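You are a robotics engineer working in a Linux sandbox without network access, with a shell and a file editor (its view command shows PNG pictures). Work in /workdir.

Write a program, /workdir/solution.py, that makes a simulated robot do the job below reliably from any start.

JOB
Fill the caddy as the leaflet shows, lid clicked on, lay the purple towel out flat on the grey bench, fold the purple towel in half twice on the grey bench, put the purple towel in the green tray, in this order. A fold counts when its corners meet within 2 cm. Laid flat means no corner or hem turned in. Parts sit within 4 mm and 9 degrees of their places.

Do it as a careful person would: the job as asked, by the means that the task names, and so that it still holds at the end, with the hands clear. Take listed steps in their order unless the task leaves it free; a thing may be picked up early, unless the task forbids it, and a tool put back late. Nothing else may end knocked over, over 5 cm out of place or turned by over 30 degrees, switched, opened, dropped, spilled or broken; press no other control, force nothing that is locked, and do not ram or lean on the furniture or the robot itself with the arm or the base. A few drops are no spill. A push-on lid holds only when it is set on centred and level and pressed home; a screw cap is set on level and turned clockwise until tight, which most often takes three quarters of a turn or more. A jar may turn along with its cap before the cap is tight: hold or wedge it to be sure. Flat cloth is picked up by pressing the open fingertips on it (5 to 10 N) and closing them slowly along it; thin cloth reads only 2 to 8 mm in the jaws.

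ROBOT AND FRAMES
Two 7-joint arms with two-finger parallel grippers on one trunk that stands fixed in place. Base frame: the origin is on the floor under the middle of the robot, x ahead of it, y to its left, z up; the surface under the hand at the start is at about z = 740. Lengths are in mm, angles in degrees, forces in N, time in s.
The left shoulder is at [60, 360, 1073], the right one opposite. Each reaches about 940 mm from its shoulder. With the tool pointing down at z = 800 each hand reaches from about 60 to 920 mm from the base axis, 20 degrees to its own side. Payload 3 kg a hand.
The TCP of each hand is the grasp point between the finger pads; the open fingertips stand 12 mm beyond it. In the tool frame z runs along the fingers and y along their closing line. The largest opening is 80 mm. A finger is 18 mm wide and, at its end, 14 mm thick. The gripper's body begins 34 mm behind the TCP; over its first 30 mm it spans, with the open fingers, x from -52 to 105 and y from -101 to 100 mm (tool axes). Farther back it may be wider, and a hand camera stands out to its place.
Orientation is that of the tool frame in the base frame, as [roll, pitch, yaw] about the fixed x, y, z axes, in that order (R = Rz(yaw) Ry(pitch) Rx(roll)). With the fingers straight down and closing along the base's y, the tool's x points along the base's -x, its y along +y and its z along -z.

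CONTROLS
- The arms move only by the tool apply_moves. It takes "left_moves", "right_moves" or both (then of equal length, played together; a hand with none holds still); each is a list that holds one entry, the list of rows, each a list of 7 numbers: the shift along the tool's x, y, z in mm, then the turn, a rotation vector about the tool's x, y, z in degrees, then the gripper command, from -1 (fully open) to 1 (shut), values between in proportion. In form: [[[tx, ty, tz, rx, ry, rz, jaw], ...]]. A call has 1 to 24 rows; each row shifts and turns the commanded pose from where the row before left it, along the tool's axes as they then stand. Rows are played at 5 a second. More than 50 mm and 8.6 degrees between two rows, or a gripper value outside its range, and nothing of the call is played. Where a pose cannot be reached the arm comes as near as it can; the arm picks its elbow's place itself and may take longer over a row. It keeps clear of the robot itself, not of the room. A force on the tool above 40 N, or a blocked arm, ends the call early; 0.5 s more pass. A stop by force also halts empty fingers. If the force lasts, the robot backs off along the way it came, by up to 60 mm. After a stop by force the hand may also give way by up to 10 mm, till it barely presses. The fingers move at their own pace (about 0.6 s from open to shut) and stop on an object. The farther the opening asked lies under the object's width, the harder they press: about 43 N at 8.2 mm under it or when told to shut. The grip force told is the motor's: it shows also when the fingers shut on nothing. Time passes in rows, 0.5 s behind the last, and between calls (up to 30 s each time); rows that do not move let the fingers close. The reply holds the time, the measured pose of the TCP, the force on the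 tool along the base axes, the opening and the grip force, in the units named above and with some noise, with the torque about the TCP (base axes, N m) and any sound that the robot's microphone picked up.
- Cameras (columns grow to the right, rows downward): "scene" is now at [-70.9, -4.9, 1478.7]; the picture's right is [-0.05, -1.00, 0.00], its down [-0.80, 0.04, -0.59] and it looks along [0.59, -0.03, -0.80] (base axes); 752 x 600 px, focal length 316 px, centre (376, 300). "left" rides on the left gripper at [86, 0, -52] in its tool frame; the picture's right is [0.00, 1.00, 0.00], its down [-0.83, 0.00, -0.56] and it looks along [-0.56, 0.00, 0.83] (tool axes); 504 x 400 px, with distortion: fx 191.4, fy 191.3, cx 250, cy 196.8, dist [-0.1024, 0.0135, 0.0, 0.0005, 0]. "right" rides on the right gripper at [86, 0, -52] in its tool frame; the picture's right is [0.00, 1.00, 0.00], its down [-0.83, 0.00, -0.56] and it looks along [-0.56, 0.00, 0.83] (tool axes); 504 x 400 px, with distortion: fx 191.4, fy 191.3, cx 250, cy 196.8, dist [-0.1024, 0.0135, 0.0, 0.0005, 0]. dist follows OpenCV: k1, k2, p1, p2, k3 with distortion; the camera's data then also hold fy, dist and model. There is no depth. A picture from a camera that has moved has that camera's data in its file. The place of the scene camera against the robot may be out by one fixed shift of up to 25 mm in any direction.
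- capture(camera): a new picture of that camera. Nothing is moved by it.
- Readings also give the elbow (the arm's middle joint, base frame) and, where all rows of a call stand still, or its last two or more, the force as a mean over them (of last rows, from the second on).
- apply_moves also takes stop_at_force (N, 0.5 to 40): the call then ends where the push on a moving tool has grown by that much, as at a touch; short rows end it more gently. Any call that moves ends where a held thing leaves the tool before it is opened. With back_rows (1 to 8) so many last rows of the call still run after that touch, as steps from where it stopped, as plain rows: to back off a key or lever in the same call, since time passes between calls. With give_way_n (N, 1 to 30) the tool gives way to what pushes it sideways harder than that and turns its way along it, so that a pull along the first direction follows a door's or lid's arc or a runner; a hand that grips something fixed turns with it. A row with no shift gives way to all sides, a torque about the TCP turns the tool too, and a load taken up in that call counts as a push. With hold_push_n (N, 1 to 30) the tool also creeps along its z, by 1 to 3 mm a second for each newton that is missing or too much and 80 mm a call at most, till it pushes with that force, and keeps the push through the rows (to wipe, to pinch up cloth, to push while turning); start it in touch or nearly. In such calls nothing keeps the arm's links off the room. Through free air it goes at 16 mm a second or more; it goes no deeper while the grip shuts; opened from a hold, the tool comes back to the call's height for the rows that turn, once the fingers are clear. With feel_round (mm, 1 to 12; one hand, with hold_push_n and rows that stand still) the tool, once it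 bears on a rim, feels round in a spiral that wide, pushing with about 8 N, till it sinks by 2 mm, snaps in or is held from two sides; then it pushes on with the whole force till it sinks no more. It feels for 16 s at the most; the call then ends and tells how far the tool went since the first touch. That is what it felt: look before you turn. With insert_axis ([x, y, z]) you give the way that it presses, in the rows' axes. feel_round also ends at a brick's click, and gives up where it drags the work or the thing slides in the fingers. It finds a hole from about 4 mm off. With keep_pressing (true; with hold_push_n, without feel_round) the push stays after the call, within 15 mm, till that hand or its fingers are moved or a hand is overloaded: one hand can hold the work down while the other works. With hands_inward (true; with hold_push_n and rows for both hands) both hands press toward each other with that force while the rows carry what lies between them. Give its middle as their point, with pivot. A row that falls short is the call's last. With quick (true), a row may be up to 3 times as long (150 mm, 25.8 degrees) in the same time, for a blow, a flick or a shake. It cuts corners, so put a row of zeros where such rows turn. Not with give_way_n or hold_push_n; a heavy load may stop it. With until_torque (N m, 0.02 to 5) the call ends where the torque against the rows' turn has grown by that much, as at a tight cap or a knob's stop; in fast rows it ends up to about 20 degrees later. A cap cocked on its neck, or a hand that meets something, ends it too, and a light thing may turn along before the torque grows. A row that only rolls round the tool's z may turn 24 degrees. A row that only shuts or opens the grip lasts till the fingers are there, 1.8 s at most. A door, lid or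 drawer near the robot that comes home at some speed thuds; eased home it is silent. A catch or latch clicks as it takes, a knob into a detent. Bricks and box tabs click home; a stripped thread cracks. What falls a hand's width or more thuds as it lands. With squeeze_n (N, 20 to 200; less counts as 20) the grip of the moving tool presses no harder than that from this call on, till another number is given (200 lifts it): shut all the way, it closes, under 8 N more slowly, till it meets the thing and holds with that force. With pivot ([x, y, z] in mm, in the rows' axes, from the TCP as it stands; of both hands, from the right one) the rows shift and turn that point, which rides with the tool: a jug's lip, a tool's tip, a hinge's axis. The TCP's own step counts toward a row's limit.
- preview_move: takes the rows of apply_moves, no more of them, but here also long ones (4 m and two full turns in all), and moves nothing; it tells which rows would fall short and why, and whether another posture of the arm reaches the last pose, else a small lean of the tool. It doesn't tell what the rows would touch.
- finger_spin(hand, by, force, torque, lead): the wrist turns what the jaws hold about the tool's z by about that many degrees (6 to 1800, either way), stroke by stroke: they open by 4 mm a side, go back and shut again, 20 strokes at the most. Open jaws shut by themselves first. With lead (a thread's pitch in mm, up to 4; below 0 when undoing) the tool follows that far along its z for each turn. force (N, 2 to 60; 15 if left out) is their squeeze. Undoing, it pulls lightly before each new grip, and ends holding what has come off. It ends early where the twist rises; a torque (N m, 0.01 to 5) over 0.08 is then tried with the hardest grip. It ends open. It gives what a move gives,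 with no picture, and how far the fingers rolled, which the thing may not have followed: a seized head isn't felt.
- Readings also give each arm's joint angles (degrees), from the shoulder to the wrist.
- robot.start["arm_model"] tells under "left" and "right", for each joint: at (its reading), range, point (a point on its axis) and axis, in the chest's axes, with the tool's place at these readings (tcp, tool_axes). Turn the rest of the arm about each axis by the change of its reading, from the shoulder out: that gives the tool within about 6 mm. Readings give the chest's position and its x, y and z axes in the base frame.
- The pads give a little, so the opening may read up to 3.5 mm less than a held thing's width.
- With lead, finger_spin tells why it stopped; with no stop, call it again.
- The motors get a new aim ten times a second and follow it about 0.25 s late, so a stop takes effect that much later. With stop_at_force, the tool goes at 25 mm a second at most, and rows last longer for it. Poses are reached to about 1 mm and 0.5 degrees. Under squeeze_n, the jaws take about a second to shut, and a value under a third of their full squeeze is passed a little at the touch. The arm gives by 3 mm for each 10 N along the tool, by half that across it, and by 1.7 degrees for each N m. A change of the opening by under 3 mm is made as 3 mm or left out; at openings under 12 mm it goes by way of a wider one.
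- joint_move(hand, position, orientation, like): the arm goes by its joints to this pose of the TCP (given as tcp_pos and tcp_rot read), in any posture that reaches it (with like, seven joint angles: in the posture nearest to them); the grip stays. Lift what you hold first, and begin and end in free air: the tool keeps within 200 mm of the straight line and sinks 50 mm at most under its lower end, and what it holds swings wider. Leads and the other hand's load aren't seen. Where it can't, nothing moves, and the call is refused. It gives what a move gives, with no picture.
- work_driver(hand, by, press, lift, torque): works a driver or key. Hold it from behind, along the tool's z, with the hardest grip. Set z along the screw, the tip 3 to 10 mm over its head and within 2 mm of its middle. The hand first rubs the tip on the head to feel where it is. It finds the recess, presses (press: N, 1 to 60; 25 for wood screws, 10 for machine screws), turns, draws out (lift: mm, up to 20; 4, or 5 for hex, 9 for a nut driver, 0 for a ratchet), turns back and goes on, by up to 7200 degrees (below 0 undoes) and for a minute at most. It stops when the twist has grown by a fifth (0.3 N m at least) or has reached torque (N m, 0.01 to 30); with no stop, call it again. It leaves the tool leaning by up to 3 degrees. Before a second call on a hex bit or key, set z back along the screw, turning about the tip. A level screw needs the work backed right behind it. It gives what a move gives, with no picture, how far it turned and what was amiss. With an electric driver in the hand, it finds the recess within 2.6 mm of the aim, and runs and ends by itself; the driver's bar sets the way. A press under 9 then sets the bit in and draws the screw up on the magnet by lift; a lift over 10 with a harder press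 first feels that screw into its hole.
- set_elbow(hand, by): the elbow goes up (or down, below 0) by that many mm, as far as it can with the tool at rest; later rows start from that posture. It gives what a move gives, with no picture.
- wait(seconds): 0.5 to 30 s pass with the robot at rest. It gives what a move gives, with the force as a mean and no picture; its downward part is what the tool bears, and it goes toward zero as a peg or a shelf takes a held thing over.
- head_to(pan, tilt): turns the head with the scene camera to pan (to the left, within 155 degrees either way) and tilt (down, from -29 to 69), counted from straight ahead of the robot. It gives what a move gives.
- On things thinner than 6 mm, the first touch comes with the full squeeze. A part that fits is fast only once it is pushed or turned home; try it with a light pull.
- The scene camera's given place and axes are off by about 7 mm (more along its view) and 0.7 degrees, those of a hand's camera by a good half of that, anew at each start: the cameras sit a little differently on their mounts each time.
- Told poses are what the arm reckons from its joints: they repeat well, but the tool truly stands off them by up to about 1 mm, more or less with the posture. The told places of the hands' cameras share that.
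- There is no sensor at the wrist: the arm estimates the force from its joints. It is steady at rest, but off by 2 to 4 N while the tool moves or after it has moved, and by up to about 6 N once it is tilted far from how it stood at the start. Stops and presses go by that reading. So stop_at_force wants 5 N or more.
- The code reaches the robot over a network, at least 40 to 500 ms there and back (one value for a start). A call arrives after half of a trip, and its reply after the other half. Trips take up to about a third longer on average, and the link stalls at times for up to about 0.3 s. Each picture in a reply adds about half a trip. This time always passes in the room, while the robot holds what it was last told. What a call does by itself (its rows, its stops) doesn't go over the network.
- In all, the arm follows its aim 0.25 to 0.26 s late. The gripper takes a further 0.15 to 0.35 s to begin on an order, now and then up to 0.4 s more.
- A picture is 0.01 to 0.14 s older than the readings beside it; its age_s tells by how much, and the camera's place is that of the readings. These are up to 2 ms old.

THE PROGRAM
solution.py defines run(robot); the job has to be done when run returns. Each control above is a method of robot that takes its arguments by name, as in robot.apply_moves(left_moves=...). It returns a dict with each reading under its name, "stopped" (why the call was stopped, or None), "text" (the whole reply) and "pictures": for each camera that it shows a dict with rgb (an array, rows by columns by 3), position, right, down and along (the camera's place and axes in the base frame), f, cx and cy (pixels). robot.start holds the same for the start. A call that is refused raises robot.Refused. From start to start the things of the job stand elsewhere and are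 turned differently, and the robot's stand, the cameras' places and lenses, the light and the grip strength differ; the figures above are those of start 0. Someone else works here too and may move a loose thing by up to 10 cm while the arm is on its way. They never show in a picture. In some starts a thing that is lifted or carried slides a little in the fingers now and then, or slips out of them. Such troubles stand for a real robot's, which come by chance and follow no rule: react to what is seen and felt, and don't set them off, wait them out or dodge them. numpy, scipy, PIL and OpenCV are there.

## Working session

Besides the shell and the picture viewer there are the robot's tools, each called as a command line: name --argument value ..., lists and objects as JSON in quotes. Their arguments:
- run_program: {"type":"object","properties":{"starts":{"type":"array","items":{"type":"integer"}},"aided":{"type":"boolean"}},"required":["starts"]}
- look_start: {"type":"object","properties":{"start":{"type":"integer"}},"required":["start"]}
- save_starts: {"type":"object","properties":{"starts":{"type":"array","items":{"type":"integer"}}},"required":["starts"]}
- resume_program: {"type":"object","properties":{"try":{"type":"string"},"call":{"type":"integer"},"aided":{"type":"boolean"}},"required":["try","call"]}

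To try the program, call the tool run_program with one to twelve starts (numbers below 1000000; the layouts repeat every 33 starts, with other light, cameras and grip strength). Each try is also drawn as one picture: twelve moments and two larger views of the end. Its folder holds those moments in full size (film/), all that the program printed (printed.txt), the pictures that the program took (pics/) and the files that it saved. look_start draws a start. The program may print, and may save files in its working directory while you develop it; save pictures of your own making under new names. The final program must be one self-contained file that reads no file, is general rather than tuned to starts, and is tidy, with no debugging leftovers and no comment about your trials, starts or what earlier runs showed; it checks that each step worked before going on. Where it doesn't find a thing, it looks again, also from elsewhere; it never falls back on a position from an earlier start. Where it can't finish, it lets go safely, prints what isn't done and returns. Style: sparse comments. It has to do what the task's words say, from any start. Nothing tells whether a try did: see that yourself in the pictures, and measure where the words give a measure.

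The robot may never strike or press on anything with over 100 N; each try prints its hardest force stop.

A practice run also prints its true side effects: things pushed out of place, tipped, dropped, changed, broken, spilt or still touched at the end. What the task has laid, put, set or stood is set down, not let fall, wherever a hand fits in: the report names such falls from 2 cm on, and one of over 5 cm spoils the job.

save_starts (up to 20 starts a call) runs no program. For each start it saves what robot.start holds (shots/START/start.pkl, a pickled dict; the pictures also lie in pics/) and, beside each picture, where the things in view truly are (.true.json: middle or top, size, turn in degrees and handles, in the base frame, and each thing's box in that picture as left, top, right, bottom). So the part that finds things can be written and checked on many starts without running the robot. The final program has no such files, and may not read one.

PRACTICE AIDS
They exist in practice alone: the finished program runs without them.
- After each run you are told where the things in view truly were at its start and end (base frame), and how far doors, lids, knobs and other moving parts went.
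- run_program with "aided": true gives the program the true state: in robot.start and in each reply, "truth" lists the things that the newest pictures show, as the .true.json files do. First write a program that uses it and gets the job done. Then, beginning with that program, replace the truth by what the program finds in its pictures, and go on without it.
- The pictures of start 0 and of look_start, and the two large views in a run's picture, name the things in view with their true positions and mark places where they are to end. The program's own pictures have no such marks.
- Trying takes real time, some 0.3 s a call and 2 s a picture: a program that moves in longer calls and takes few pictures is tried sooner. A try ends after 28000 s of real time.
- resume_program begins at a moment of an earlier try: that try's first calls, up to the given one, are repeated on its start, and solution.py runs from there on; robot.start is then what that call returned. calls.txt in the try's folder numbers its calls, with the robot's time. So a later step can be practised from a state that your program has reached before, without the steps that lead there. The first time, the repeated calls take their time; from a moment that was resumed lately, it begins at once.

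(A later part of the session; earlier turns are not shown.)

run_program --starts '[1,2,5,10,13,17,19,20,22,24,31,32]' --aided true

```text
start 1: the program ran to its end; ended at 175 s after 87 calls; force stops 0; side effects: none; picture: runs/036_start1/film.png
truly, at the start (base frame, mm): hand cream jar middle [460.0, -186.0, 765.0], turned -140.0 degrees; nail oil bottle middle [390.0, -272.0, 781.0], turned 7.0 degrees; sanding block middle [296.0, -214.0, 760.0], turned -22.0 degrees; nail file middle [316.0, -275.0, 805.0], turned -90.0 degrees; cuticle stick middle [317.0, -312.0, 805.0], turned -90.0 degrees; dotting pen middle [318.0, -352.0, 806.0], turned -90.0 degrees; dusting brush middle [474.0, -287.0, 787.0], turned 163.0 degrees; cream jar lid middle [388.0, -213.0, 754.0], turned -90.0 degrees; purple towel middle [444.0, 48.0, 754.0], its own corners [[460.0, 60.0, 743.0], [557.0, -28.0, 746.0], [390.0, -109.0, 743.0], [325.0, 146.0, 743.0]], 48% lying open; grey bench top [648.0, 52.0, 740.0], turned -90.0 degrees; green tray top [421.0, 373.0, 744.0], turned -103.0 degrees; wooden caddy middle [558.0, -253.0, 762.0], turned -90.0 degrees; caddy work board middle [453.0, -253.0, 755.0], turned -90.0 degrees; caddy leaflet middle [795.0, 15.0, 873.0], turned -105.0 degrees; green tray middle [421.0, 373.0, 749.0], turned -103.0 degrees; laundry bin middle [801.0, -373.0, 770.0], turned -70.0 degrees
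truly, at the end (base frame, mm): hand cream jar middle [461.0, -192.0, 765.0], turned -136.0 degrees; nail oil bottle middle [390.0, -272.0, 781.0], turned 7.0 degrees; sanding block middle [296.0, -214.0, 760.0], turned -22.0 degrees; nail file middle [316.0, -275.0, 805.0], turned -90.0 degrees; cuticle stick middle [317.0, -312.0, 805.0], turned -90.0 degrees; dotting pen middle [318.0, -352.0, 806.0], turned -90.0 degrees; dusting brush middle [474.0, -287.0, 787.0], turned 163.0 degrees; cream jar lid middle [388.0, -213.0, 754.0], turned -90.0 degrees; purple towel middle [414.0, 358.0, 758.0], its own corners [[317.0, 327.0, 764.0], [320.0, 324.0, 747.0], [325.0, 329.0, 753.0], [316.0, 310.0, 758.0]], 26% lying open; grey bench top [648.0, 52.0, 740.0], turned -90.0 degrees; green tray top [421.0, 373.0, 744.0], turned -103.0 degrees; green tray middle [421.0, 373.0, 749.0], turned -103.0 degrees; caddy work board middle [453.0, -253.0, 755.0], turned -90.0 degrees; wooden caddy middle [558.0, -253.0, 762.0], turned -90.0 degrees; pink t-shirt middle [762.0, 486.0, 775.0], its own corners (two of the hem, then the upper outer ends) [[786.0, 426.0, 741.0], [739.0, 476.0, 741.0], [772.0, 593.0, 741.0], [800.0, 510.0, 741.0]], the middle of its top edge [783.0, 502.0, 817.0], 17% lying open

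start 2: the program ran to its end; ended at 207 s after 100 calls; force stops 0; side effects: none; picture: runs/036_start2/film.png
truly, at the start (base frame, mm): hand cream jar middle [453.0, -173.0, 765.0], turned -90.0 degrees; nail oil bottle middle [467.0, -333.0, 781.0], turned 31.0 degrees; sanding block middle [312.0, -219.0, 760.0], turned -17.0 degrees; nail file middle [316.0, -275.0, 805.0], turned -90.0 degrees; cuticle stick middle [317.0, -312.0, 805.0], turned -90.0 degrees; dotting pen middle [318.0, -352.0, 806.0], turned -90.0 degrees; dusting brush middle [399.0, -278.0, 787.0], turned -48.0 degrees; cream jar lid middle [388.0, -213.0, 754.0], turned -90.0 degrees; purple towel middle [444.0, 48.0, 754.0], its own corners [[460.0, 60.0, 743.0], [557.0, -28.0, 746.0], [390.0, -109.0, 743.0], [325.0, 146.0, 743.0]], 48% lying open; grey bench top [648.0, 52.0, 740.0], turned -90.0 degrees; green tray top [485.0, 397.0, 744.0], turned -112.0 degrees; wooden caddy middle [558.0, -253.0, 762.0], turned -90.0 degrees; caddy work board middle [453.0, -253.0, 755.0], turned -90.0 degrees; green tray middle [485.0, 397.0, 749.0], turned -112.0 degrees; laundry bin middle [800.0, -341.0, 770.0], turned -89.0 degrees; caddy leaflet middle [792.0, 26.0, 873.0], turned -79.0 degrees
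truly, at the end (base frame, mm): hand cream jar middle [453.0, -173.0, 765.0], turned -90.0 degrees; nail oil bottle middle [467.0, -333.0, 781.0], turned 31.0 degrees; sanding block middle [312.0, -219.0, 760.0], turned -17.0 degrees; nail file middle [316.0, -275.0, 805.0], turned -90.0 degrees; cuticle stick middle [317.0, -312.0, 805.0], turned -90.0 degrees; dotting pen middle [318.0, -352.0, 806.0], turned -90.0 degrees; dusting brush middle [399.0, -278.0, 787.0], turned -48.0 degrees; cream jar lid middle [388.0, -213.0, 754.0], turned -90.0 degrees; purple towel middle [481.0, 395.0, 758.0], its own corners [[388.0, 359.0, 753.0], [386.0, 377.0, 747.0], [394.0, 384.0, 753.0], [388.0, 343.0, 747.0]], 26% lying open; grey bench top [648.0, 52.0, 740.0], turned -90.0 degrees; green tray top [485.0, 397.0, 744.0], turned -112.0 degrees; green tray middle [485.0, 397.0, 749.0], turned -112.0 degrees; pink t-shirt middle [762.0, 486.0, 775.0], its own corners (two of the hem, then the upper outer ends) [[786.0, 426.0, 741.0], [739.0, 476.0, 741.0], [772.0, 593.0, 741.0], [800.0, 510.0, 741.0]], the middle of its top edge [783.0, 502.0, 817.0], 17% lying open; caddy work board middle [453.0, -253.0, 755.0], turned -90.0 degrees; wooden caddy middle [558.0, -253.0, 762.0], turned -90.0 degrees

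start 5: the program ran to its end; ended at 318 s after 135 calls; force stops 0; side effects: none; picture: runs/036_start5/film.png
truly, at the start (base frame, mm): hand cream jar middle [453.0, -173.0, 765.0], turned -90.0 degrees; nail oil bottle middle [475.0, -234.0, 781.0], turned 158.0 degrees; sanding block middle [436.0, -507.0, 752.0], turned 179.0 degrees; nail file middle [316.0, -275.0, 805.0], turned -90.0 degrees; cuticle stick middle [317.0, -312.0, 805.0], turned -90.0 degrees; dotting pen middle [318.0, -352.0, 806.0], turned -90.0 degrees; dusting brush middle [442.0, -357.0, 787.0], turned 81.0 degrees; cream jar lid middle [383.0, -178.0, 754.0], turned -103.0 degrees; purple towel middle [444.0, 48.0, 754.0], its own corners [[460.0, 60.0, 743.0], [557.0, -28.0, 746.0], [390.0, -109.0, 743.0], [325.0, 146.0, 743.0]], 48% lying open; grey bench top [648.0, 52.0, 740.0], turned -90.0 degrees; green tray top [420.0, 343.0, 744.0], turned -85.0 degrees; caddy leaflet middle [792.0, 103.0, 873.0], turned -97.0 degrees; wooden caddy middle [558.0, -253.0, 762.0], turned -90.0 degrees; green tray middle [420.0, 343.0, 749.0], turned -85.0 degrees; caddy work board middle [453.0, -253.0, 755.0], turned -90.0 degrees
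truly, at the end (base frame, mm): hand cream jar middle [456.0, -177.0, 765.0], turned -82.0 degrees; nail oil bottle middle [475.0, -234.0, 781.0], turned 158.0 degrees; sanding block middle [436.0, -507.0, 752.0], turned 179.0 degrees; nail file middle [316.0, -275.0, 805.0], turned -90.0 degrees; cuticle stick middle [317.0, -312.0, 805.0], turned -90.0 degrees; dotting pen middle [318.0, -352.0, 806.0], turned -90.0 degrees; dusting brush middle [442.0, -357.0, 787.0], turned 81.0 degrees; cream jar lid middle [383.0, -178.0, 754.0], turned -103.0 degrees; purple towel middle [411.0, 337.0, 757.0], its own corners [[344.0, 255.0, 756.0], [332.0, 290.0, 747.0], [333.0, 281.0, 751.0], [342.0, 246.0, 747.0]], 29% lying open; grey bench top [648.0, 52.0, 740.0], turned -90.0 degrees; green tray top [420.0, 343.0, 744.0], turned -85.0 degrees; green tray middle [420.0, 343.0, 749.0], turned -85.0 degrees; caddy work board middle [453.0, -253.0, 755.0], turned -90.0 degrees; wooden caddy middle [558.0, -253.0, 762.0], turned -90.0 degrees; pink t-shirt middle [762.0, 486.0, 775.0], its own corners (two of the hem, then the upper outer ends) [[786.0, 426.0, 741.0], [739.0, 476.0, 741.0], [772.0, 593.0, 741.0], [800.0, 510.0, 741.0]], the middle of its top edge [783.0, 502.0, 817.0], 17% lying open; caddy leaflet middle [792.0, 103.0, 873.0], turned -97.0 degrees

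start 10: the program crashed; ended at 68 s after 37 calls; force stops 0; side effects: none; picture: runs/036_start10/film.png
truly, at the start (base frame, mm): hand cream jar middle [453.0, -173.0, 765.0], turned -90.0 degrees; nail oil bottle middle [477.0, -251.0, 781.0], turned 44.0 degrees; sanding block middle [292.0, -179.0, 760.0], turned 28.0 degrees; nail file middle [316.0, -275.0, 805.0], turned -90.0 degrees; cuticle stick middle [316.0, -312.0, 805.0], turned -90.0 degrees; dotting pen middle [318.0, -352.0, 806.0], turned -90.0 degrees; dusting brush middle [403.0, -303.0, 787.0], turned -35.0 degrees; cream jar lid middle [388.0, -213.0, 754.0], turned -90.0 degrees; purple towel middle [444.0, 48.0, 754.0], its own corners [[460.0, 60.0, 743.0], [557.0, -28.0, 746.0], [390.0, -109.0, 743.0], [326.0, 146.0, 743.0]], 48% lying open; grey bench top [648.0, 52.0, 740.0], turned -90.0 degrees; green tray top [469.0, 380.0, 744.0], turned -99.0 degrees; caddy leaflet middle [796.0, -27.0, 873.0], turned -106.0 degrees; wooden caddy middle [558.0, -253.0, 762.0], turned -90.0 degrees; caddy work board middle [453.0, -253.0, 755.0], turned -90.0 degrees; green tray middle [469.0, 380.0, 749.0], turned -99.0 degrees
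truly, at the end (base frame, mm): hand cream jar middle [453.0, -173.0, 765.0], turned -90.0 degrees; nail oil bottle middle [477.0, -251.0, 781.0], turned 44.0 degrees; sanding block middle [292.0, -179.0, 760.0], turned 28.0 degrees; nail file middle [316.0, -275.0, 805.0], turned -90.0 degrees; cuticle stick middle [316.0, -312.0, 805.0], turned -90.0 degrees; dotting pen middle [318.0, -352.0, 806.0], turned -90.0 degrees; dusting brush middle [403.0, -303.0, 787.0], turned -35.0 degrees; cream jar lid middle [388.0, -213.0, 754.0], turned -90.0 degrees; purple towel middle [442.0, 45.0, 753.0], its own corners [[460.0, 58.0, 743.0], [563.0, -27.0, 746.0], [397.0, -103.0, 743.0], [307.0, 135.0, 743.0]], 48% lying open; grey bench top [648.0, 52.0, 740.0], turned -90.0 degrees; green tray top [469.0, 380.0, 744.0], turned -99.0 degrees; green tray middle [469.0, 380.0, 749.0], turned -99.0 degrees; caddy leaflet middle [796.0, -27.0, 873.0], turned -106.0 degrees; wooden caddy middle [558.0, -253.0, 762.0], turned -90.0 degrees; caddy work board middle [453.0, -253.0, 755.0], turned -90.0 degrees; pink t-shirt middle [762.0, 485.0, 775.0], its own corners (two of the hem, then the upper outer ends) [[786.0, 425.0, 741.0], [739.0, 476.0, 741.0], [772.0, 593.0, 741.0], [801.0, 510.0, 741.0]], the middle of its top edge [784.0, 501.0, 817.0], 17% lying open
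Traceback (most recent call last):
  File "solution.py", line 1659, in run
    Folding(rig, room).run()
    ~~~~~~~~~~~~~~~~~~~~~~^^
  File "solution.py", line 1526, in run
    self.attempt(self.spread, towel)
    ~~~~~~~~~~~~^^^^^^^^^^^^^^^^^^^^
  File "solution.py", line 1514, in attempt
    step(*things)
    ~~~~^^^^^^^^^
  File "solution.py", line 1600, in g
    r = f(self, *a, **k)
  File "solution.py", line 1430, in spread
    return self.shake_out(towel)
           ~~~~~~~~~~~~~~^^^^^^^
  File "solution.py", line 1600, in g
    r = f(self, *a, **k)
  File "solution.py", line 1443, in shake_out
    hand = self.hands[point[1] < towel.centre[1]]
           ~~~~~~~~~~^^^^^^^^^^^^^^^^^^^^^^^^^^^^
TypeError: tuple indices must be integers or slices, not numpy.bool

start 13: the program ran to its end; ended at 173 s after 86 calls; force stops 0; side effects: none; picture: runs/036_start13/film.png
truly, at the start (base frame, mm): hand cream jar middle [453.0, -173.0, 765.0], turned -90.0 degrees; nail oil bottle middle [373.0, -287.0, 781.0], turned 59.0 degrees; sanding block middle [327.0, -433.0, 752.0], turned -169.0 degrees; nail file middle [316.0, -275.0, 805.0], turned -90.0 degrees; cuticle stick middle [317.0, -312.0, 805.0], turned -90.0 degrees; dotting pen middle [318.0, -352.0, 806.0], turned -90.0 degrees; dusting brush middle [400.0, -344.0, 787.0], turned 45.0 degrees; cream jar lid middle [373.0, -170.0, 754.0], turned -9.0 degrees; purple towel middle [444.0, 48.0, 754.0], its own corners [[460.0, 60.0, 743.0], [557.0, -28.0, 746.0], [390.0, -109.0, 743.0], [325.0, 146.0, 743.0]], 48% lying open; grey bench top [648.0, 52.0, 740.0], turned -90.0 degrees; green tray top [441.0, 337.0, 744.0], turned -73.0 degrees; wooden caddy middle [558.0, -253.0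, 762.0], turned -90.0 degrees; green tray middle [441.0, 337.0, 749.0], turned -73.0 degrees; caddy work board middle [453.0, -253.0, 755.0], turned -90.0 degrees; caddy leaflet middle [769.0, -17.0, 873.0], turned -84.0 degrees; laundry bin middle [805.0, -369.0, 770.0], turned -88.0 degrees
truly, at the end (base frame, mm): hand cream jar middle [453.0, -173.0, 765.0], turned -90.0 degrees; nail oil bottle middle [373.0, -287.0, 781.0], turned 59.0 degrees; sanding block middle [327.0, -433.0, 752.0], turned -169.0 degrees; nail file middle [316.0, -275.0, 805.0], turned -90.0 degrees; cuticle stick middle [317.0, -312.0, 805.0], turned -90.0 degrees; dotting pen middle [318.0, -352.0, 806.0], turned -90.0 degrees; dusting brush middle [400.0, -344.0, 787.0], turned 45.0 degrees; cream jar lid middle [373.0, -170.0, 754.0], turned -9.0 degrees; purple towel middle [448.0, 23.0, 744.0], its own corners [[616.0, 164.0, 744.0], [608.0, -113.0, 744.0], [305.0, -102.0, 768.0], [280.0, 147.0, 743.0]], 97% lying open; grey bench top [648.0, 52.0, 740.0], turned -90.0 degrees; green tray top [441.0, 337.0, 744.0], turned -73.0 degrees; green tray middle [441.0, 337.0, 749.0], turned -73.0 degrees; caddy leaflet middle [769.0, -17.0, 873.0], turned -84.0 degrees; wooden caddy middle [558.0, -253.0, 762.0], turned -90.0 degrees; caddy work board middle [453.0, -253.0, 755.0], turned -90.0 degrees; pink t-shirt middle [762.0, 486.0, 775.0], its own corners (two of the hem, then the upper outer ends) [[786.0, 426.0, 741.0], [739.0, 476.0, 741.0], [772.0, 593.0, 741.0], [800.0, 510.0, 741.0]], the middle of its top edge [783.0, 502.0, 817.0], 17% lying open

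start 17: the program crashed; ended at 108 s after 51 calls; force stops 0; side effects: none; picture: runs/036_start17/film.png
truly, at the start (base frame, mm): hand cream jar middle [453.0, -173.0, 765.0], turned -90.0 degrees; nail oil bottle middle [353.0, -300.0, 781.0], turned 117.0 degrees; sanding block middle [297.0, -181.0, 760.0], turned 110.0 degrees; nail file middle [316.0, -275.0, 805.0], turned -90.0 degrees; cuticle stick middle [316.0, -312.0, 805.0], turned -90.0 degrees; dotting pen middle [318.0, -352.0, 806.0], turned -90.0 degrees; dusting brush middle [407.0, -291.0, 787.0], turned 65.0 degrees; cream jar lid middle [377.0, -199.0, 754.0], turned 147.0 degrees; purple towel middle [444.0, 48.0, 754.0], its own corners [[460.0, 60.0, 743.0], [557.0, -28.0, 746.0], [390.0, -109.0, 743.0], [326.0, 146.0, 743.0]], 48% lying open; grey bench top [648.0, 52.0, 740.0], turned -90.0 degrees; green tray top [476.0, 382.0, 744.0], turned -108.0 degrees; caddy work board middle [453.0, -253.0, 755.0], turned -90.0 degrees; wooden caddy middle [558.0, -253.0, 762.0], turned -90.0 degrees; caddy leaflet middle [816.0, -7.0, 873.0], turned -75.0 degrees; green tray middle [476.0, 382.0, 749.0], turned -108.0 degrees
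truly, at the end (base frame, mm): hand cream jar middle [453.0, -173.0, 765.0], turned -90.0 degrees; nail oil bottle middle [353.0, -300.0, 781.0], turned 117.0 degrees; sanding block middle [297.0, -181.0, 760.0], turned 110.0 degrees; nail file middle [316.0, -275.0, 805.0], turned -90.0 degrees; cuticle stick middle [316.0, -312.0, 805.0], turned -90.0 degrees; dotting pen middle [318.0, -352.0, 806.0], turned -90.0 degrees; dusting brush middle [407.0, -291.0, 787.0], turned 65.0 degrees; cream jar lid middle [377.0, -199.0, 754.0], turned 147.0 degrees; purple towel middle [427.0, 50.0, 744.0], its own corners [[573.0, 205.0, 745.0], [604.0, -71.0, 743.0], [269.0, -96.0, 743.0], [272.0, 163.0, 743.0]], 95% lying open; grey bench top [648.0, 52.0, 740.0], turned -90.0 degrees; green tray top [476.0, 382.0, 744.0], turned -108.0 degrees; green tray middle [476.0, 382.0, 749.0], turned -108.0 degrees; caddy leaflet middle [816.0, -7.0, 873.0], turned -75.0 degrees; wooden caddy middle [558.0, -253.0, 762.0], turned -90.0 degrees; caddy work board middle [453.0, -253.0, 755.0], turned -90.0 degrees; pink t-shirt middle [762.0, 485.0, 775.0], its own corners (two of the hem, then the upper outer ends) [[786.0, 425.0, 741.0], [739.0, 476.0, 741.0], [772.0, 593.0, 741.0], [801.0, 510.0, 741.0]], the middle of its top edge [784.0, 501.0, 817.0], 17% lying open
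Traceback (most recent call last):
  File "solution.py", line 1659, in run
    Folding(rig, room).run()
    ~~~~~~~~~~~~~~~~~~~~~~^^
  File "solution.py", line 1526, in run
    self.attempt(self.spread, towel)
    ~~~~~~~~~~~~^^^^^^^^^^^^^^^^^^^^
  File "solution.py", line 1514, in attempt
    step(*things)
    ~~~~^^^^^^^^^
  File "solution.py", line 1600, in g
    r = f(self, *a, **k)
  File "solution.py", line 1430, in spread
    return self.shake_out(towel)
           ~~~~~~~~~~~~~~^^^^^^^
  File "solution.py", line 1600, in g
    r = f(self, *a, **k)
  File "solution.py", line 1443, in shake_out
    hand = self.hands[point[1] < towel.centre[1]]
           ~~~~~~~~~~^^^^^^^^^^^^^^^^^^^^^^^^^^^^
TypeError: tuple indices must be integers or slices, not numpy.bool

start 19: the program ran to its end; ended at 171 s after 88 calls; force stops 0; side effects: none; picture: runs/036_start19/film.png
truly, at the start (base frame, mm): hand cream jar middle [458.0, -311.0, 765.0], turned -134.0 degrees; nail oil bottle middle [377.0, -381.0, 781.0], turned 129.0 degrees; sanding block middle [263.0, -274.0, 752.0], turned 101.0 degrees; nail file middle [316.0, -375.0, 805.0], turned -90.0 degrees; cuticle stick middle [317.0, -412.0, 805.0], turned -90.0 degrees; dotting pen middle [318.0, -452.0, 806.0], turned -90.0 degrees; dusting brush middle [460.0, -436.0, 787.0], turned 50.0 degrees; cream jar lid middle [389.0, -284.0, 754.0], turned 151.0 degrees; purple towel middle [444.0, -52.0, 754.0], its own corners [[460.0, -40.0, 743.0], [557.0, -128.0, 746.0], [390.0, -209.0, 743.0], [326.0, 46.0, 743.0]], 48% lying open; grey bench top [648.0, -48.0, 740.0], turned -90.0 degrees; green tray top [470.0, 255.0, 744.0], turned -112.0 degrees; wooden caddy middle [558.0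, -353.0, 762.0], turned -90.0 degrees; caddy work board middle [453.0, -353.0, 755.0], turned -90.0 degrees; laundry bin middle [808.0, -490.0, 770.0], turned -90.0 degrees; green tray middle [470.0, 255.0, 749.0], turned -112.0 degrees; caddy leaflet middle [809.0, -100.0, 873.0], turned -87.0 degrees
truly, at the end (base frame, mm): hand cream jar middle [458.0, -311.0, 765.0], turned -134.0 degrees; nail oil bottle middle [377.0, -381.0, 781.0], turned 129.0 degrees; sanding block middle [263.0, -274.0, 752.0], turned 101.0 degrees; nail file middle [316.0, -375.0, 805.0], turned -90.0 degrees; cuticle stick middle [317.0, -412.0, 805.0], turned -90.0 degrees; dotting pen middle [318.0, -452.0, 806.0], turned -90.0 degrees; dusting brush middle [460.0, -436.0, 787.0], turned 50.0 degrees; cream jar lid middle [389.0, -284.0, 754.0], turned 151.0 degrees; purple towel middle [475.0, 267.0, 758.0], its own corners [[378.0, 237.0, 766.0], [381.0, 240.0, 747.0], [381.0, 242.0, 753.0], [374.0, 222.0, 761.0]], 27% lying open; grey bench top [648.0, -48.0, 740.0], turned -90.0 degrees; green tray top [470.0, 255.0, 744.0], turned -112.0 degrees; green tray middle [470.0, 255.0, 749.0], turned -112.0 degrees; caddy work board middle [453.0, -353.0, 755.0], turned -90.0 degrees; wooden caddy middle [558.0, -353.0, 762.0], turned -90.0 degrees; pink t-shirt middle [762.0, 386.0, 775.0], its own corners (two of the hem, then the upper outer ends) [[786.0, 326.0, 741.0], [739.0, 376.0, 741.0], [772.0, 493.0, 741.0], [800.0, 410.0, 741.0]], the middle of its top edge [783.0, 402.0, 817.0], 17% lying open

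start 20: the program crashed; ended at 88 s after 40 calls; force stops 0; side effects: none; picture: runs/036_start20/film.png
truly, at the start (base frame, mm): hand cream jar middle [389.0, -154.0, 765.0], turned 94.0 degrees; nail oil bottle middle [409.0, -219.0, 781.0], turned 161.0 degrees; sanding block middle [301.0, -173.0, 760.0], turned -134.0 degrees; nail file middle [316.0, -275.0, 805.0], turned -90.0 degrees; cuticle stick middle [317.0, -312.0, 805.0], turned -90.0 degrees; dotting pen middle [318.0, -352.0, 806.0], turned -90.0 degrees; dusting brush middle [395.0, -286.0, 787.0], turned -137.0 degrees; cream jar lid middle [464.0, -189.0, 754.0], turned 72.0 degrees; purple towel middle [444.0, 48.0, 754.0], its own corners [[460.0, 60.0, 743.0], [557.0, -28.0, 746.0], [390.0, -109.0, 743.0], [325.0, 146.0, 743.0]], 48% lying open; grey bench top [648.0, 52.0, 740.0], turned -90.0 degrees; green tray top [455.0, 329.0, 744.0], turned -58.0 degrees; wooden caddy middle [558.0, -253.0, 762.0], turned -90.0 degrees; green tray middle [455.0, 329.0, 749.0], turned -58.0 degrees; caddy work board middle [453.0, -253.0, 755.0], turned -90.0 degrees; caddy leaflet middle [820.0, -39.0, 873.0], turned -96.0 degrees; laundry bin middle [828.0, -381.0, 770.0], turned -91.0 degrees
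truly, at the end (base frame, mm): hand cream jar middle [389.0, -154.0, 765.0], turned 94.0 degrees; nail oil bottle middle [409.0, -219.0, 781.0], turned 161.0 degrees; sanding block middle [301.0, -173.0, 760.0], turned -134.0 degrees; nail file middle [316.0, -275.0, 805.0], turned -90.0 degrees; cuticle stick middle [317.0, -312.0, 805.0], turned -90.0 degrees; dotting pen middle [318.0, -352.0, 806.0], turned -90.0 degrees; dusting brush middle [395.0, -286.0, 787.0], turned -137.0 degrees; cream jar lid middle [464.0, -189.0, 754.0], turned 72.0 degrees; purple towel middle [483.0, -24.0, 750.0], its own corners [[646.0, 112.0, 749.0], [509.0, 0.0, 743.0], [301.0, -123.0, 743.0], [443.0, -22.0, 743.0]], 53% lying open; grey bench top [648.0, 52.0, 740.0], turned -90.0 degrees; green tray top [455.0, 329.0, 744.0], turned -58.0 degrees; green tray middle [455.0, 329.0, 749.0], turned -58.0 degrees; caddy leaflet middle [820.0, -39.0, 873.0], turned -96.0 degrees; wooden caddy middle [558.0, -253.0, 762.0], turned -90.0 degrees; caddy work board middle [453.0, -253.0, 755.0], turned -90.0 degrees; pink t-shirt middle [762.0, 486.0, 775.0], its own corners (two of the hem, then the upper outer ends) [[786.0, 426.0, 741.0], [739.0, 476.0, 741.0], [772.0, 593.0, 741.0], [800.0, 510.0, 741.0]], the middle of its top edge [783.0, 502.0, 817.0], 17% lying open
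Traceback (most recent call last):
  File "solution.py", line 1659, in run
    Folding(rig, room).run()
    ~~~~~~~~~~~~~~~~~~~~~~^^
  File "solution.py", line 1526, in run
    self.attempt(self.spread, towel)
    ~~~~~~~~~~~~^^^^^^^^^^^^^^^^^^^^
  File "solution.py", line 1514, in attempt
    step(*things)
    ~~~~^^^^^^^^^
  File "solution.py", line 1600, in g
    r = f(self, *a, **k)
  File "solution.py", line 1430, in spread
    return self.shake_out(towel)
           ~~~~~~~~~~~~~~^^^^^^^
  File "solution.py", line 1600, in g
    r = f(self, *a, **k)
  File "solution.py", line 1443, in shake_out
    hand = self.hands[point[1] < towel.centre[1]]
           ~~~~~~~~~~^^^^^^^^^^^^^^^^^^^^^^^^^^^^
TypeError: tuple indices must be integers or slices, not numpy.bool

start 22: the program crashed; ended at 81 s after 38 calls; force stops 0; side effects: none; picture: runs/036_start22/film.png
truly, at the start (base frame, mm): hand cream jar middle [472.0, -256.0, 765.0], turned 8.0 degrees; nail oil bottle middle [388.0, -365.0, 781.0], turned 92.0 degrees; sanding block middle [264.0, -420.0, 752.0], turned 88.0 degrees; nail file middle [316.0, -375.0, 805.0], turned -90.0 degrees; cuticle stick middle [317.0, -412.0, 805.0], turned -90.0 degrees; dotting pen middle [318.0, -452.0, 806.0], turned -90.0 degrees; dusting brush middle [444.0, -387.0, 787.0], turned -36.0 degrees; cream jar lid middle [388.0, -313.0, 754.0], turned -90.0 degrees; purple towel middle [444.0, -52.0, 754.0], its own corners [[460.0, -40.0, 743.0], [557.0, -128.0, 746.0], [390.0, -209.0, 743.0], [326.0, 46.0, 743.0]], 48% lying open; grey bench top [648.0, -48.0, 740.0], turned -90.0 degrees; green tray top [416.0, 258.0, 744.0], turned -88.0 degrees; caddy work board middle [453.0, -353.0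, 755.0], turned -90.0 degrees; wooden caddy middle [558.0, -353.0, 762.0], turned -90.0 degrees; caddy leaflet middle [747.0, 23.0, 873.0], turned -74.0 degrees; green tray middle [416.0, 258.0, 749.0], turned -88.0 degrees
truly, at the end (base frame, mm): hand cream jar middle [472.0, -256.0, 765.0], turned 8.0 degrees; nail oil bottle middle [388.0, -365.0, 781.0], turned 92.0 degrees; sanding block middle [264.0, -420.0, 752.0], turned 88.0 degrees; nail file middle [316.0, -375.0, 805.0], turned -90.0 degrees; cuticle stick middle [317.0, -412.0, 805.0], turned -90.0 degrees; dotting pen middle [318.0, -452.0, 806.0], turned -90.0 degrees; dusting brush middle [444.0, -387.0, 787.0], turned -36.0 degrees; cream jar lid middle [388.0, -313.0, 754.0], turned -90.0 degrees; purple towel middle [475.0, -101.0, 751.0], its own corners [[672.0, -59.0, 755.0], [522.0, -115.0, 743.0], [290.0, -201.0, 743.0], [450.0, -75.0, 746.0]], 51% lying open; grey bench top [648.0, -48.0, 740.0], turned -90.0 degrees; green tray top [416.0, 258.0, 744.0], turned -88.0 degrees; caddy leaflet middle [747.0, 23.0, 873.0], turned -74.0 degrees; green tray middle [416.0, 258.0, 749.0], turned -88.0 degrees; wooden caddy middle [558.0, -353.0, 762.0], turned -90.0 degrees; caddy work board middle [453.0, -353.0, 755.0], turned -90.0 degrees; pink t-shirt middle [762.0, 386.0, 775.0], its own corners (two of the hem, then the upper outer ends) [[786.0, 326.0, 741.0], [739.0, 376.0, 741.0], [772.0, 493.0, 741.0], [800.0, 410.0, 741.0]], the middle of its top edge [783.0, 402.0, 817.0], 17% lying open
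Traceback (most recent call last):
  File "solution.py", line 1659, in run
    Folding(rig, room).run()
    ~~~~~~~~~~~~~~~~~~~~~~^^
  File "solution.py", line 1526, in run
    self.attempt(self.spread, towel)
    ~~~~~~~~~~~~^^^^^^^^^^^^^^^^^^^^
  File "solution.py", line 1514, in attempt
    step(*things)
    ~~~~^^^^^^^^^
  File "solution.py", line 1600, in g
    r = f(self, *a, **k)
  File "solution.py", line 1430, in spread
    return self.shake_out(towel)
           ~~~~~~~~~~~~~~^^^^^^^
  File "solution.py", line 1600, in g
    r = f(self, *a, **k)
  File "solution.py", line 1443, in shake_out
    hand = self.hands[point[1] < towel.centre[1]]
           ~~~~~~~~~~^^^^^^^^^^^^^^^^^^^^^^^^^^^^
TypeError: tuple indices must be integers or slices, not numpy.bool

start 24: the program ran to its end; ended at 208 s after 97 calls; force stops 2, the hardest at 40 N; side effects: none; picture: runs/036_start24/film.png
truly, at the start (base frame, mm): hand cream jar middle [453.0, -173.0, 765.0], turned -90.0 degrees; nail oil bottle middle [429.0, -259.0, 781.0], turned 20.0 degrees; sanding block middle [328.0, -479.0, 752.0], turned 10.0 degrees; nail file middle [316.0, -275.0, 805.0], turned -90.0 degrees; cuticle stick middle [317.0, -312.0, 805.0], turned -90.0 degrees; dotting pen middle [318.0, -352.0, 806.0], turned -90.0 degrees; dusting brush middle [406.0, -314.0, 787.0], turned 42.0 degrees; cream jar lid middle [335.0, -165.0, 754.0], turned 11.0 degrees; purple towel middle [444.0, 48.0, 754.0], its own corners [[460.0, 60.0, 743.0], [557.0, -28.0, 746.0], [390.0, -109.0, 743.0], [325.0, 146.0, 743.0]], 48% lying open; grey bench top [648.0, 52.0, 740.0], turned -90.0 degrees; green tray top [428.0, 390.0, 744.0], turned -92.0 degrees; wooden caddy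 middle [558.0, -253.0, 762.0], turned -90.0 degrees; caddy work board middle [453.0, -253.0, 755.0], turned -90.0 degrees; caddy leaflet middle [773.0, 101.0, 873.0], turned -87.0 degrees; green tray middle [428.0, 390.0, 749.0], turned -92.0 degrees
truly, at the end (base frame, mm): hand cream jar middle [464.0, -164.0, 765.0], turned -93.0 degrees; nail oil bottle middle [436.0, -249.0, 781.0], turned 16.0 degrees; sanding block middle [328.0, -479.0, 752.0], turned 10.0 degrees; nail file middle [322.0, -257.0, 805.0], turned -93.0 degrees; cuticle stick middle [318.0, -296.0, 805.0], turned -93.0 degrees; dotting pen middle [320.0, -335.0, 806.0], turned -93.0 degrees; dusting brush middle [410.0, -302.0, 787.0], turned 38.0 degrees; cream jar lid middle [348.0, -148.0, 754.0], turned 13.0 degrees; purple towel middle [429.0, 37.0, 751.0], its own corners [[461.0, 56.0, 743.0], [578.0, -21.0, 746.0], [364.0, -131.0, 751.0], [263.0, 123.0, 743.0]], 60% lying open; grey bench top [648.0, 52.0, 740.0], turned -90.0 degrees; green tray top [428.0, 390.0, 744.0], turned -92.0 degrees; green tray middle [428.0, 390.0, 749.0], turned -92.0 degrees; caddy leaflet middle [773.0, 101.0, 873.0], turned -87.0 degrees; wooden caddy middle [566.0, -249.0, 762.0], turned -93.0 degrees; caddy work board middle [461.0, -243.0, 755.0], turned -93.0 degrees; pink t-shirt middle [762.0, 486.0, 775.0], its own corners (two of the hem, then the upper outer ends) [[786.0, 426.0, 741.0], [739.0, 476.0, 741.0], [772.0, 593.0, 741.0], [800.0, 510.0, 741.0]], the middle of its top edge [783.0, 502.0, 817.0], 17% lying open

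start 31: the program crashed; ended at 88 s after 38 calls; force stops 0; side effects: none; picture: runs/036_start31/film.png
truly, at the start (base frame, mm): hand cream jar middle [455.0, -216.0, 765.0], turned 139.0 degrees; nail oil bottle middle [471.0, -276.0, 781.0], turned 4.0 degrees; sanding block middle [259.0, -368.0, 752.0], turned 76.0 degrees; nail file middle [316.0, -275.0, 805.0], turned -90.0 degrees; cuticle stick middle [317.0, -312.0, 805.0], turned -90.0 degrees; dotting pen middle [318.0, -352.0, 806.0], turned -90.0 degrees; dusting brush middle [359.0, -347.0, 787.0], turned -156.0 degrees; cream jar lid middle [388.0, -213.0, 754.0], turned -90.0 degrees; purple towel middle [444.0, 48.0, 754.0], its own corners [[460.0, 60.0, 743.0], [557.0, -28.0, 746.0], [390.0, -109.0, 743.0], [325.0, 146.0, 743.0]], 48% lying open; grey bench top [648.0, 52.0, 740.0], turned -90.0 degrees; green tray top [442.0, 332.0, 744.0], turned -102.0 degrees; wooden caddy middle [558.0, -253.0, 762.0], turned -90.0 degrees; caddy work board middle [453.0, -253.0, 755.0], turned -90.0 degrees; caddy leaflet middle [748.0, 117.0, 873.0], turned -77.0 degrees; laundry bin middle [865.0, -375.0, 770.0], turned -98.0 degrees; green tray middle [442.0, 332.0, 749.0], turned -102.0 degrees
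truly, at the end (base frame, mm): hand cream jar middle [455.0, -216.0, 765.0], turned 139.0 degrees; nail oil bottle middle [471.0, -276.0, 781.0], turned 4.0 degrees; sanding block middle [259.0, -368.0, 752.0], turned 76.0 degrees; nail file middle [316.0, -275.0, 805.0], turned -90.0 degrees; cuticle stick middle [317.0, -312.0, 805.0], turned -90.0 degrees; dotting pen middle [318.0, -352.0, 806.0], turned -90.0 degrees; dusting brush middle [359.0, -347.0, 787.0], turned -156.0 degrees; cream jar lid middle [388.0, -213.0, 754.0], turned -90.0 degrees; purple towel middle [486.0, -36.0, 752.0], its own corners [[647.0, 74.0, 748.0], [488.0, 36.0, 743.0], [292.0, -102.0, 743.0], [435.0, 35.0, 743.0]], 45% lying open; grey bench top [648.0, 52.0, 740.0], turned -90.0 degrees; green tray top [442.0, 332.0, 744.0], turned -102.0 degrees; green tray middle [442.0, 332.0, 749.0], turned -102.0 degrees; caddy leaflet middle [748.0, 117.0, 873.0], turned -77.0 degrees; wooden caddy middle [558.0, -253.0, 762.0], turned -90.0 degrees; caddy work board middle [453.0, -253.0, 755.0], turned -90.0 degrees; pink t-shirt middle [762.0, 486.0, 775.0], its own corners (two of the hem, then the upper outer ends) [[786.0, 426.0, 741.0], [739.0, 476.0, 741.0], [772.0, 593.0, 741.0], [800.0, 510.0, 741.0]], the middle of its top edge [783.0, 502.0, 817.0], 17% lying open
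Traceback (most recent call last):
  File "solution.py", line 1659, in run
    Folding(rig, room).run()
    ~~~~~~~~~~~~~~~~~~~~~~^^
  File "solution.py", line 1526, in run
    self.attempt(self.spread, towel)
    ~~~~~~~~~~~~^^^^^^^^^^^^^^^^^^^^
  File "solution.py", line 1514, in attempt
    step(*things)
    ~~~~^^^^^^^^^
  File "solution.py", line 1600, in g
    r = f(self, *a, **k)
  File "solution.py", line 1430, in spread
    return self.shake_out(towel)
           ~~~~~~~~~~~~~~^^^^^^^
  File "solution.py", line 1600, in g
    r = f(self, *a, **k)
  File "solution.py", line 1443, in shake_out
    hand = self.hands[point[1] < towel.centre[1]]
           ~~~~~~~~~~^^^^^^^^^^^^^^^^^^^^^^^^^^^^
TypeError: tuple indices must be integers or slices, not numpy.bool

start 32: the program ran to its end; ended at 187 s after 84 calls; force stops 0; side effects: none; picture: runs/036_start32/film.png
truly, at the start (base frame, mm): hand cream jar middle [453.0, -342.0, 765.0], turned -22.0 degrees; nail oil bottle middle [388.0, -456.0, 781.0], turned 19.0 degrees; sanding block middle [299.0, -366.0, 760.0], turned -42.0 degrees; nail file middle [316.0, -425.0, 805.0], turned -90.0 degrees; cuticle stick middle [317.0, -462.0, 805.0], turned -90.0 degrees; dotting pen middle [318.0, -502.0, 806.0], turned -90.0 degrees; dusting brush middle [467.0, -488.0, 787.0], turned -110.0 degrees; cream jar lid middle [388.0, -363.0, 754.0], turned -90.0 degrees; purple towel middle [444.0, -102.0, 754.0], its own corners [[460.0, -90.0, 743.0], [557.0, -178.0, 746.0], [390.0, -259.0, 743.0], [326.0, -4.0, 743.0]], 48% lying open; grey bench top [648.0, -98.0, 740.0], turned -90.0 degrees; green tray top [491.0, 198.0, 744.0], turned -78.0 degrees; caddy leaflet middle [820.0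, -145.0, 873.0], turned -91.0 degrees; caddy work board middle [453.0, -403.0, 755.0], turned -90.0 degrees; wooden caddy middle [558.0, -403.0, 762.0], turned -90.0 degrees; green tray middle [491.0, 198.0, 749.0], turned -78.0 degrees
truly, at the end (base frame, mm): hand cream jar middle [453.0, -342.0, 765.0], turned -22.0 degrees; sanding block middle [299.0, -366.0, 760.0], turned -42.0 degrees; nail file middle [316.0, -425.0, 805.0], turned -90.0 degrees; cuticle stick middle [317.0, -462.0, 805.0], turned -90.0 degrees; cream jar lid middle [388.0, -363.0, 754.0], turned -90.0 degrees; purple towel middle [423.0, -108.0, 743.0], its own corners [[594.0, 29.0, 743.0], [582.0, -250.0, 743.0], [254.0, -243.0, 743.0], [258.0, 25.0, 743.0]], 100% lying open; grey bench top [648.0, -98.0, 740.0], turned -90.0 degrees; green tray top [491.0, 198.0, 744.0], turned -78.0 degrees; caddy work board middle [453.0, -403.0, 755.0], turned -90.0 degrees; wooden caddy middle [558.0, -403.0, 762.0], turned -90.0 degrees; green tray middle [491.0, 198.0, 749.0], turned -78.0 degrees; pink t-shirt middle [762.0, 336.0, 775.0], its own corners (two of the hem, then the upper outer ends) [[786.0, 276.0, 741.0], [739.0, 326.0, 741.0], [772.0, 443.0, 741.0], [800.0, 360.0, 741.0]], the middle of its top edge [783.0, 352.0, 817.0], 17% lying open
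```

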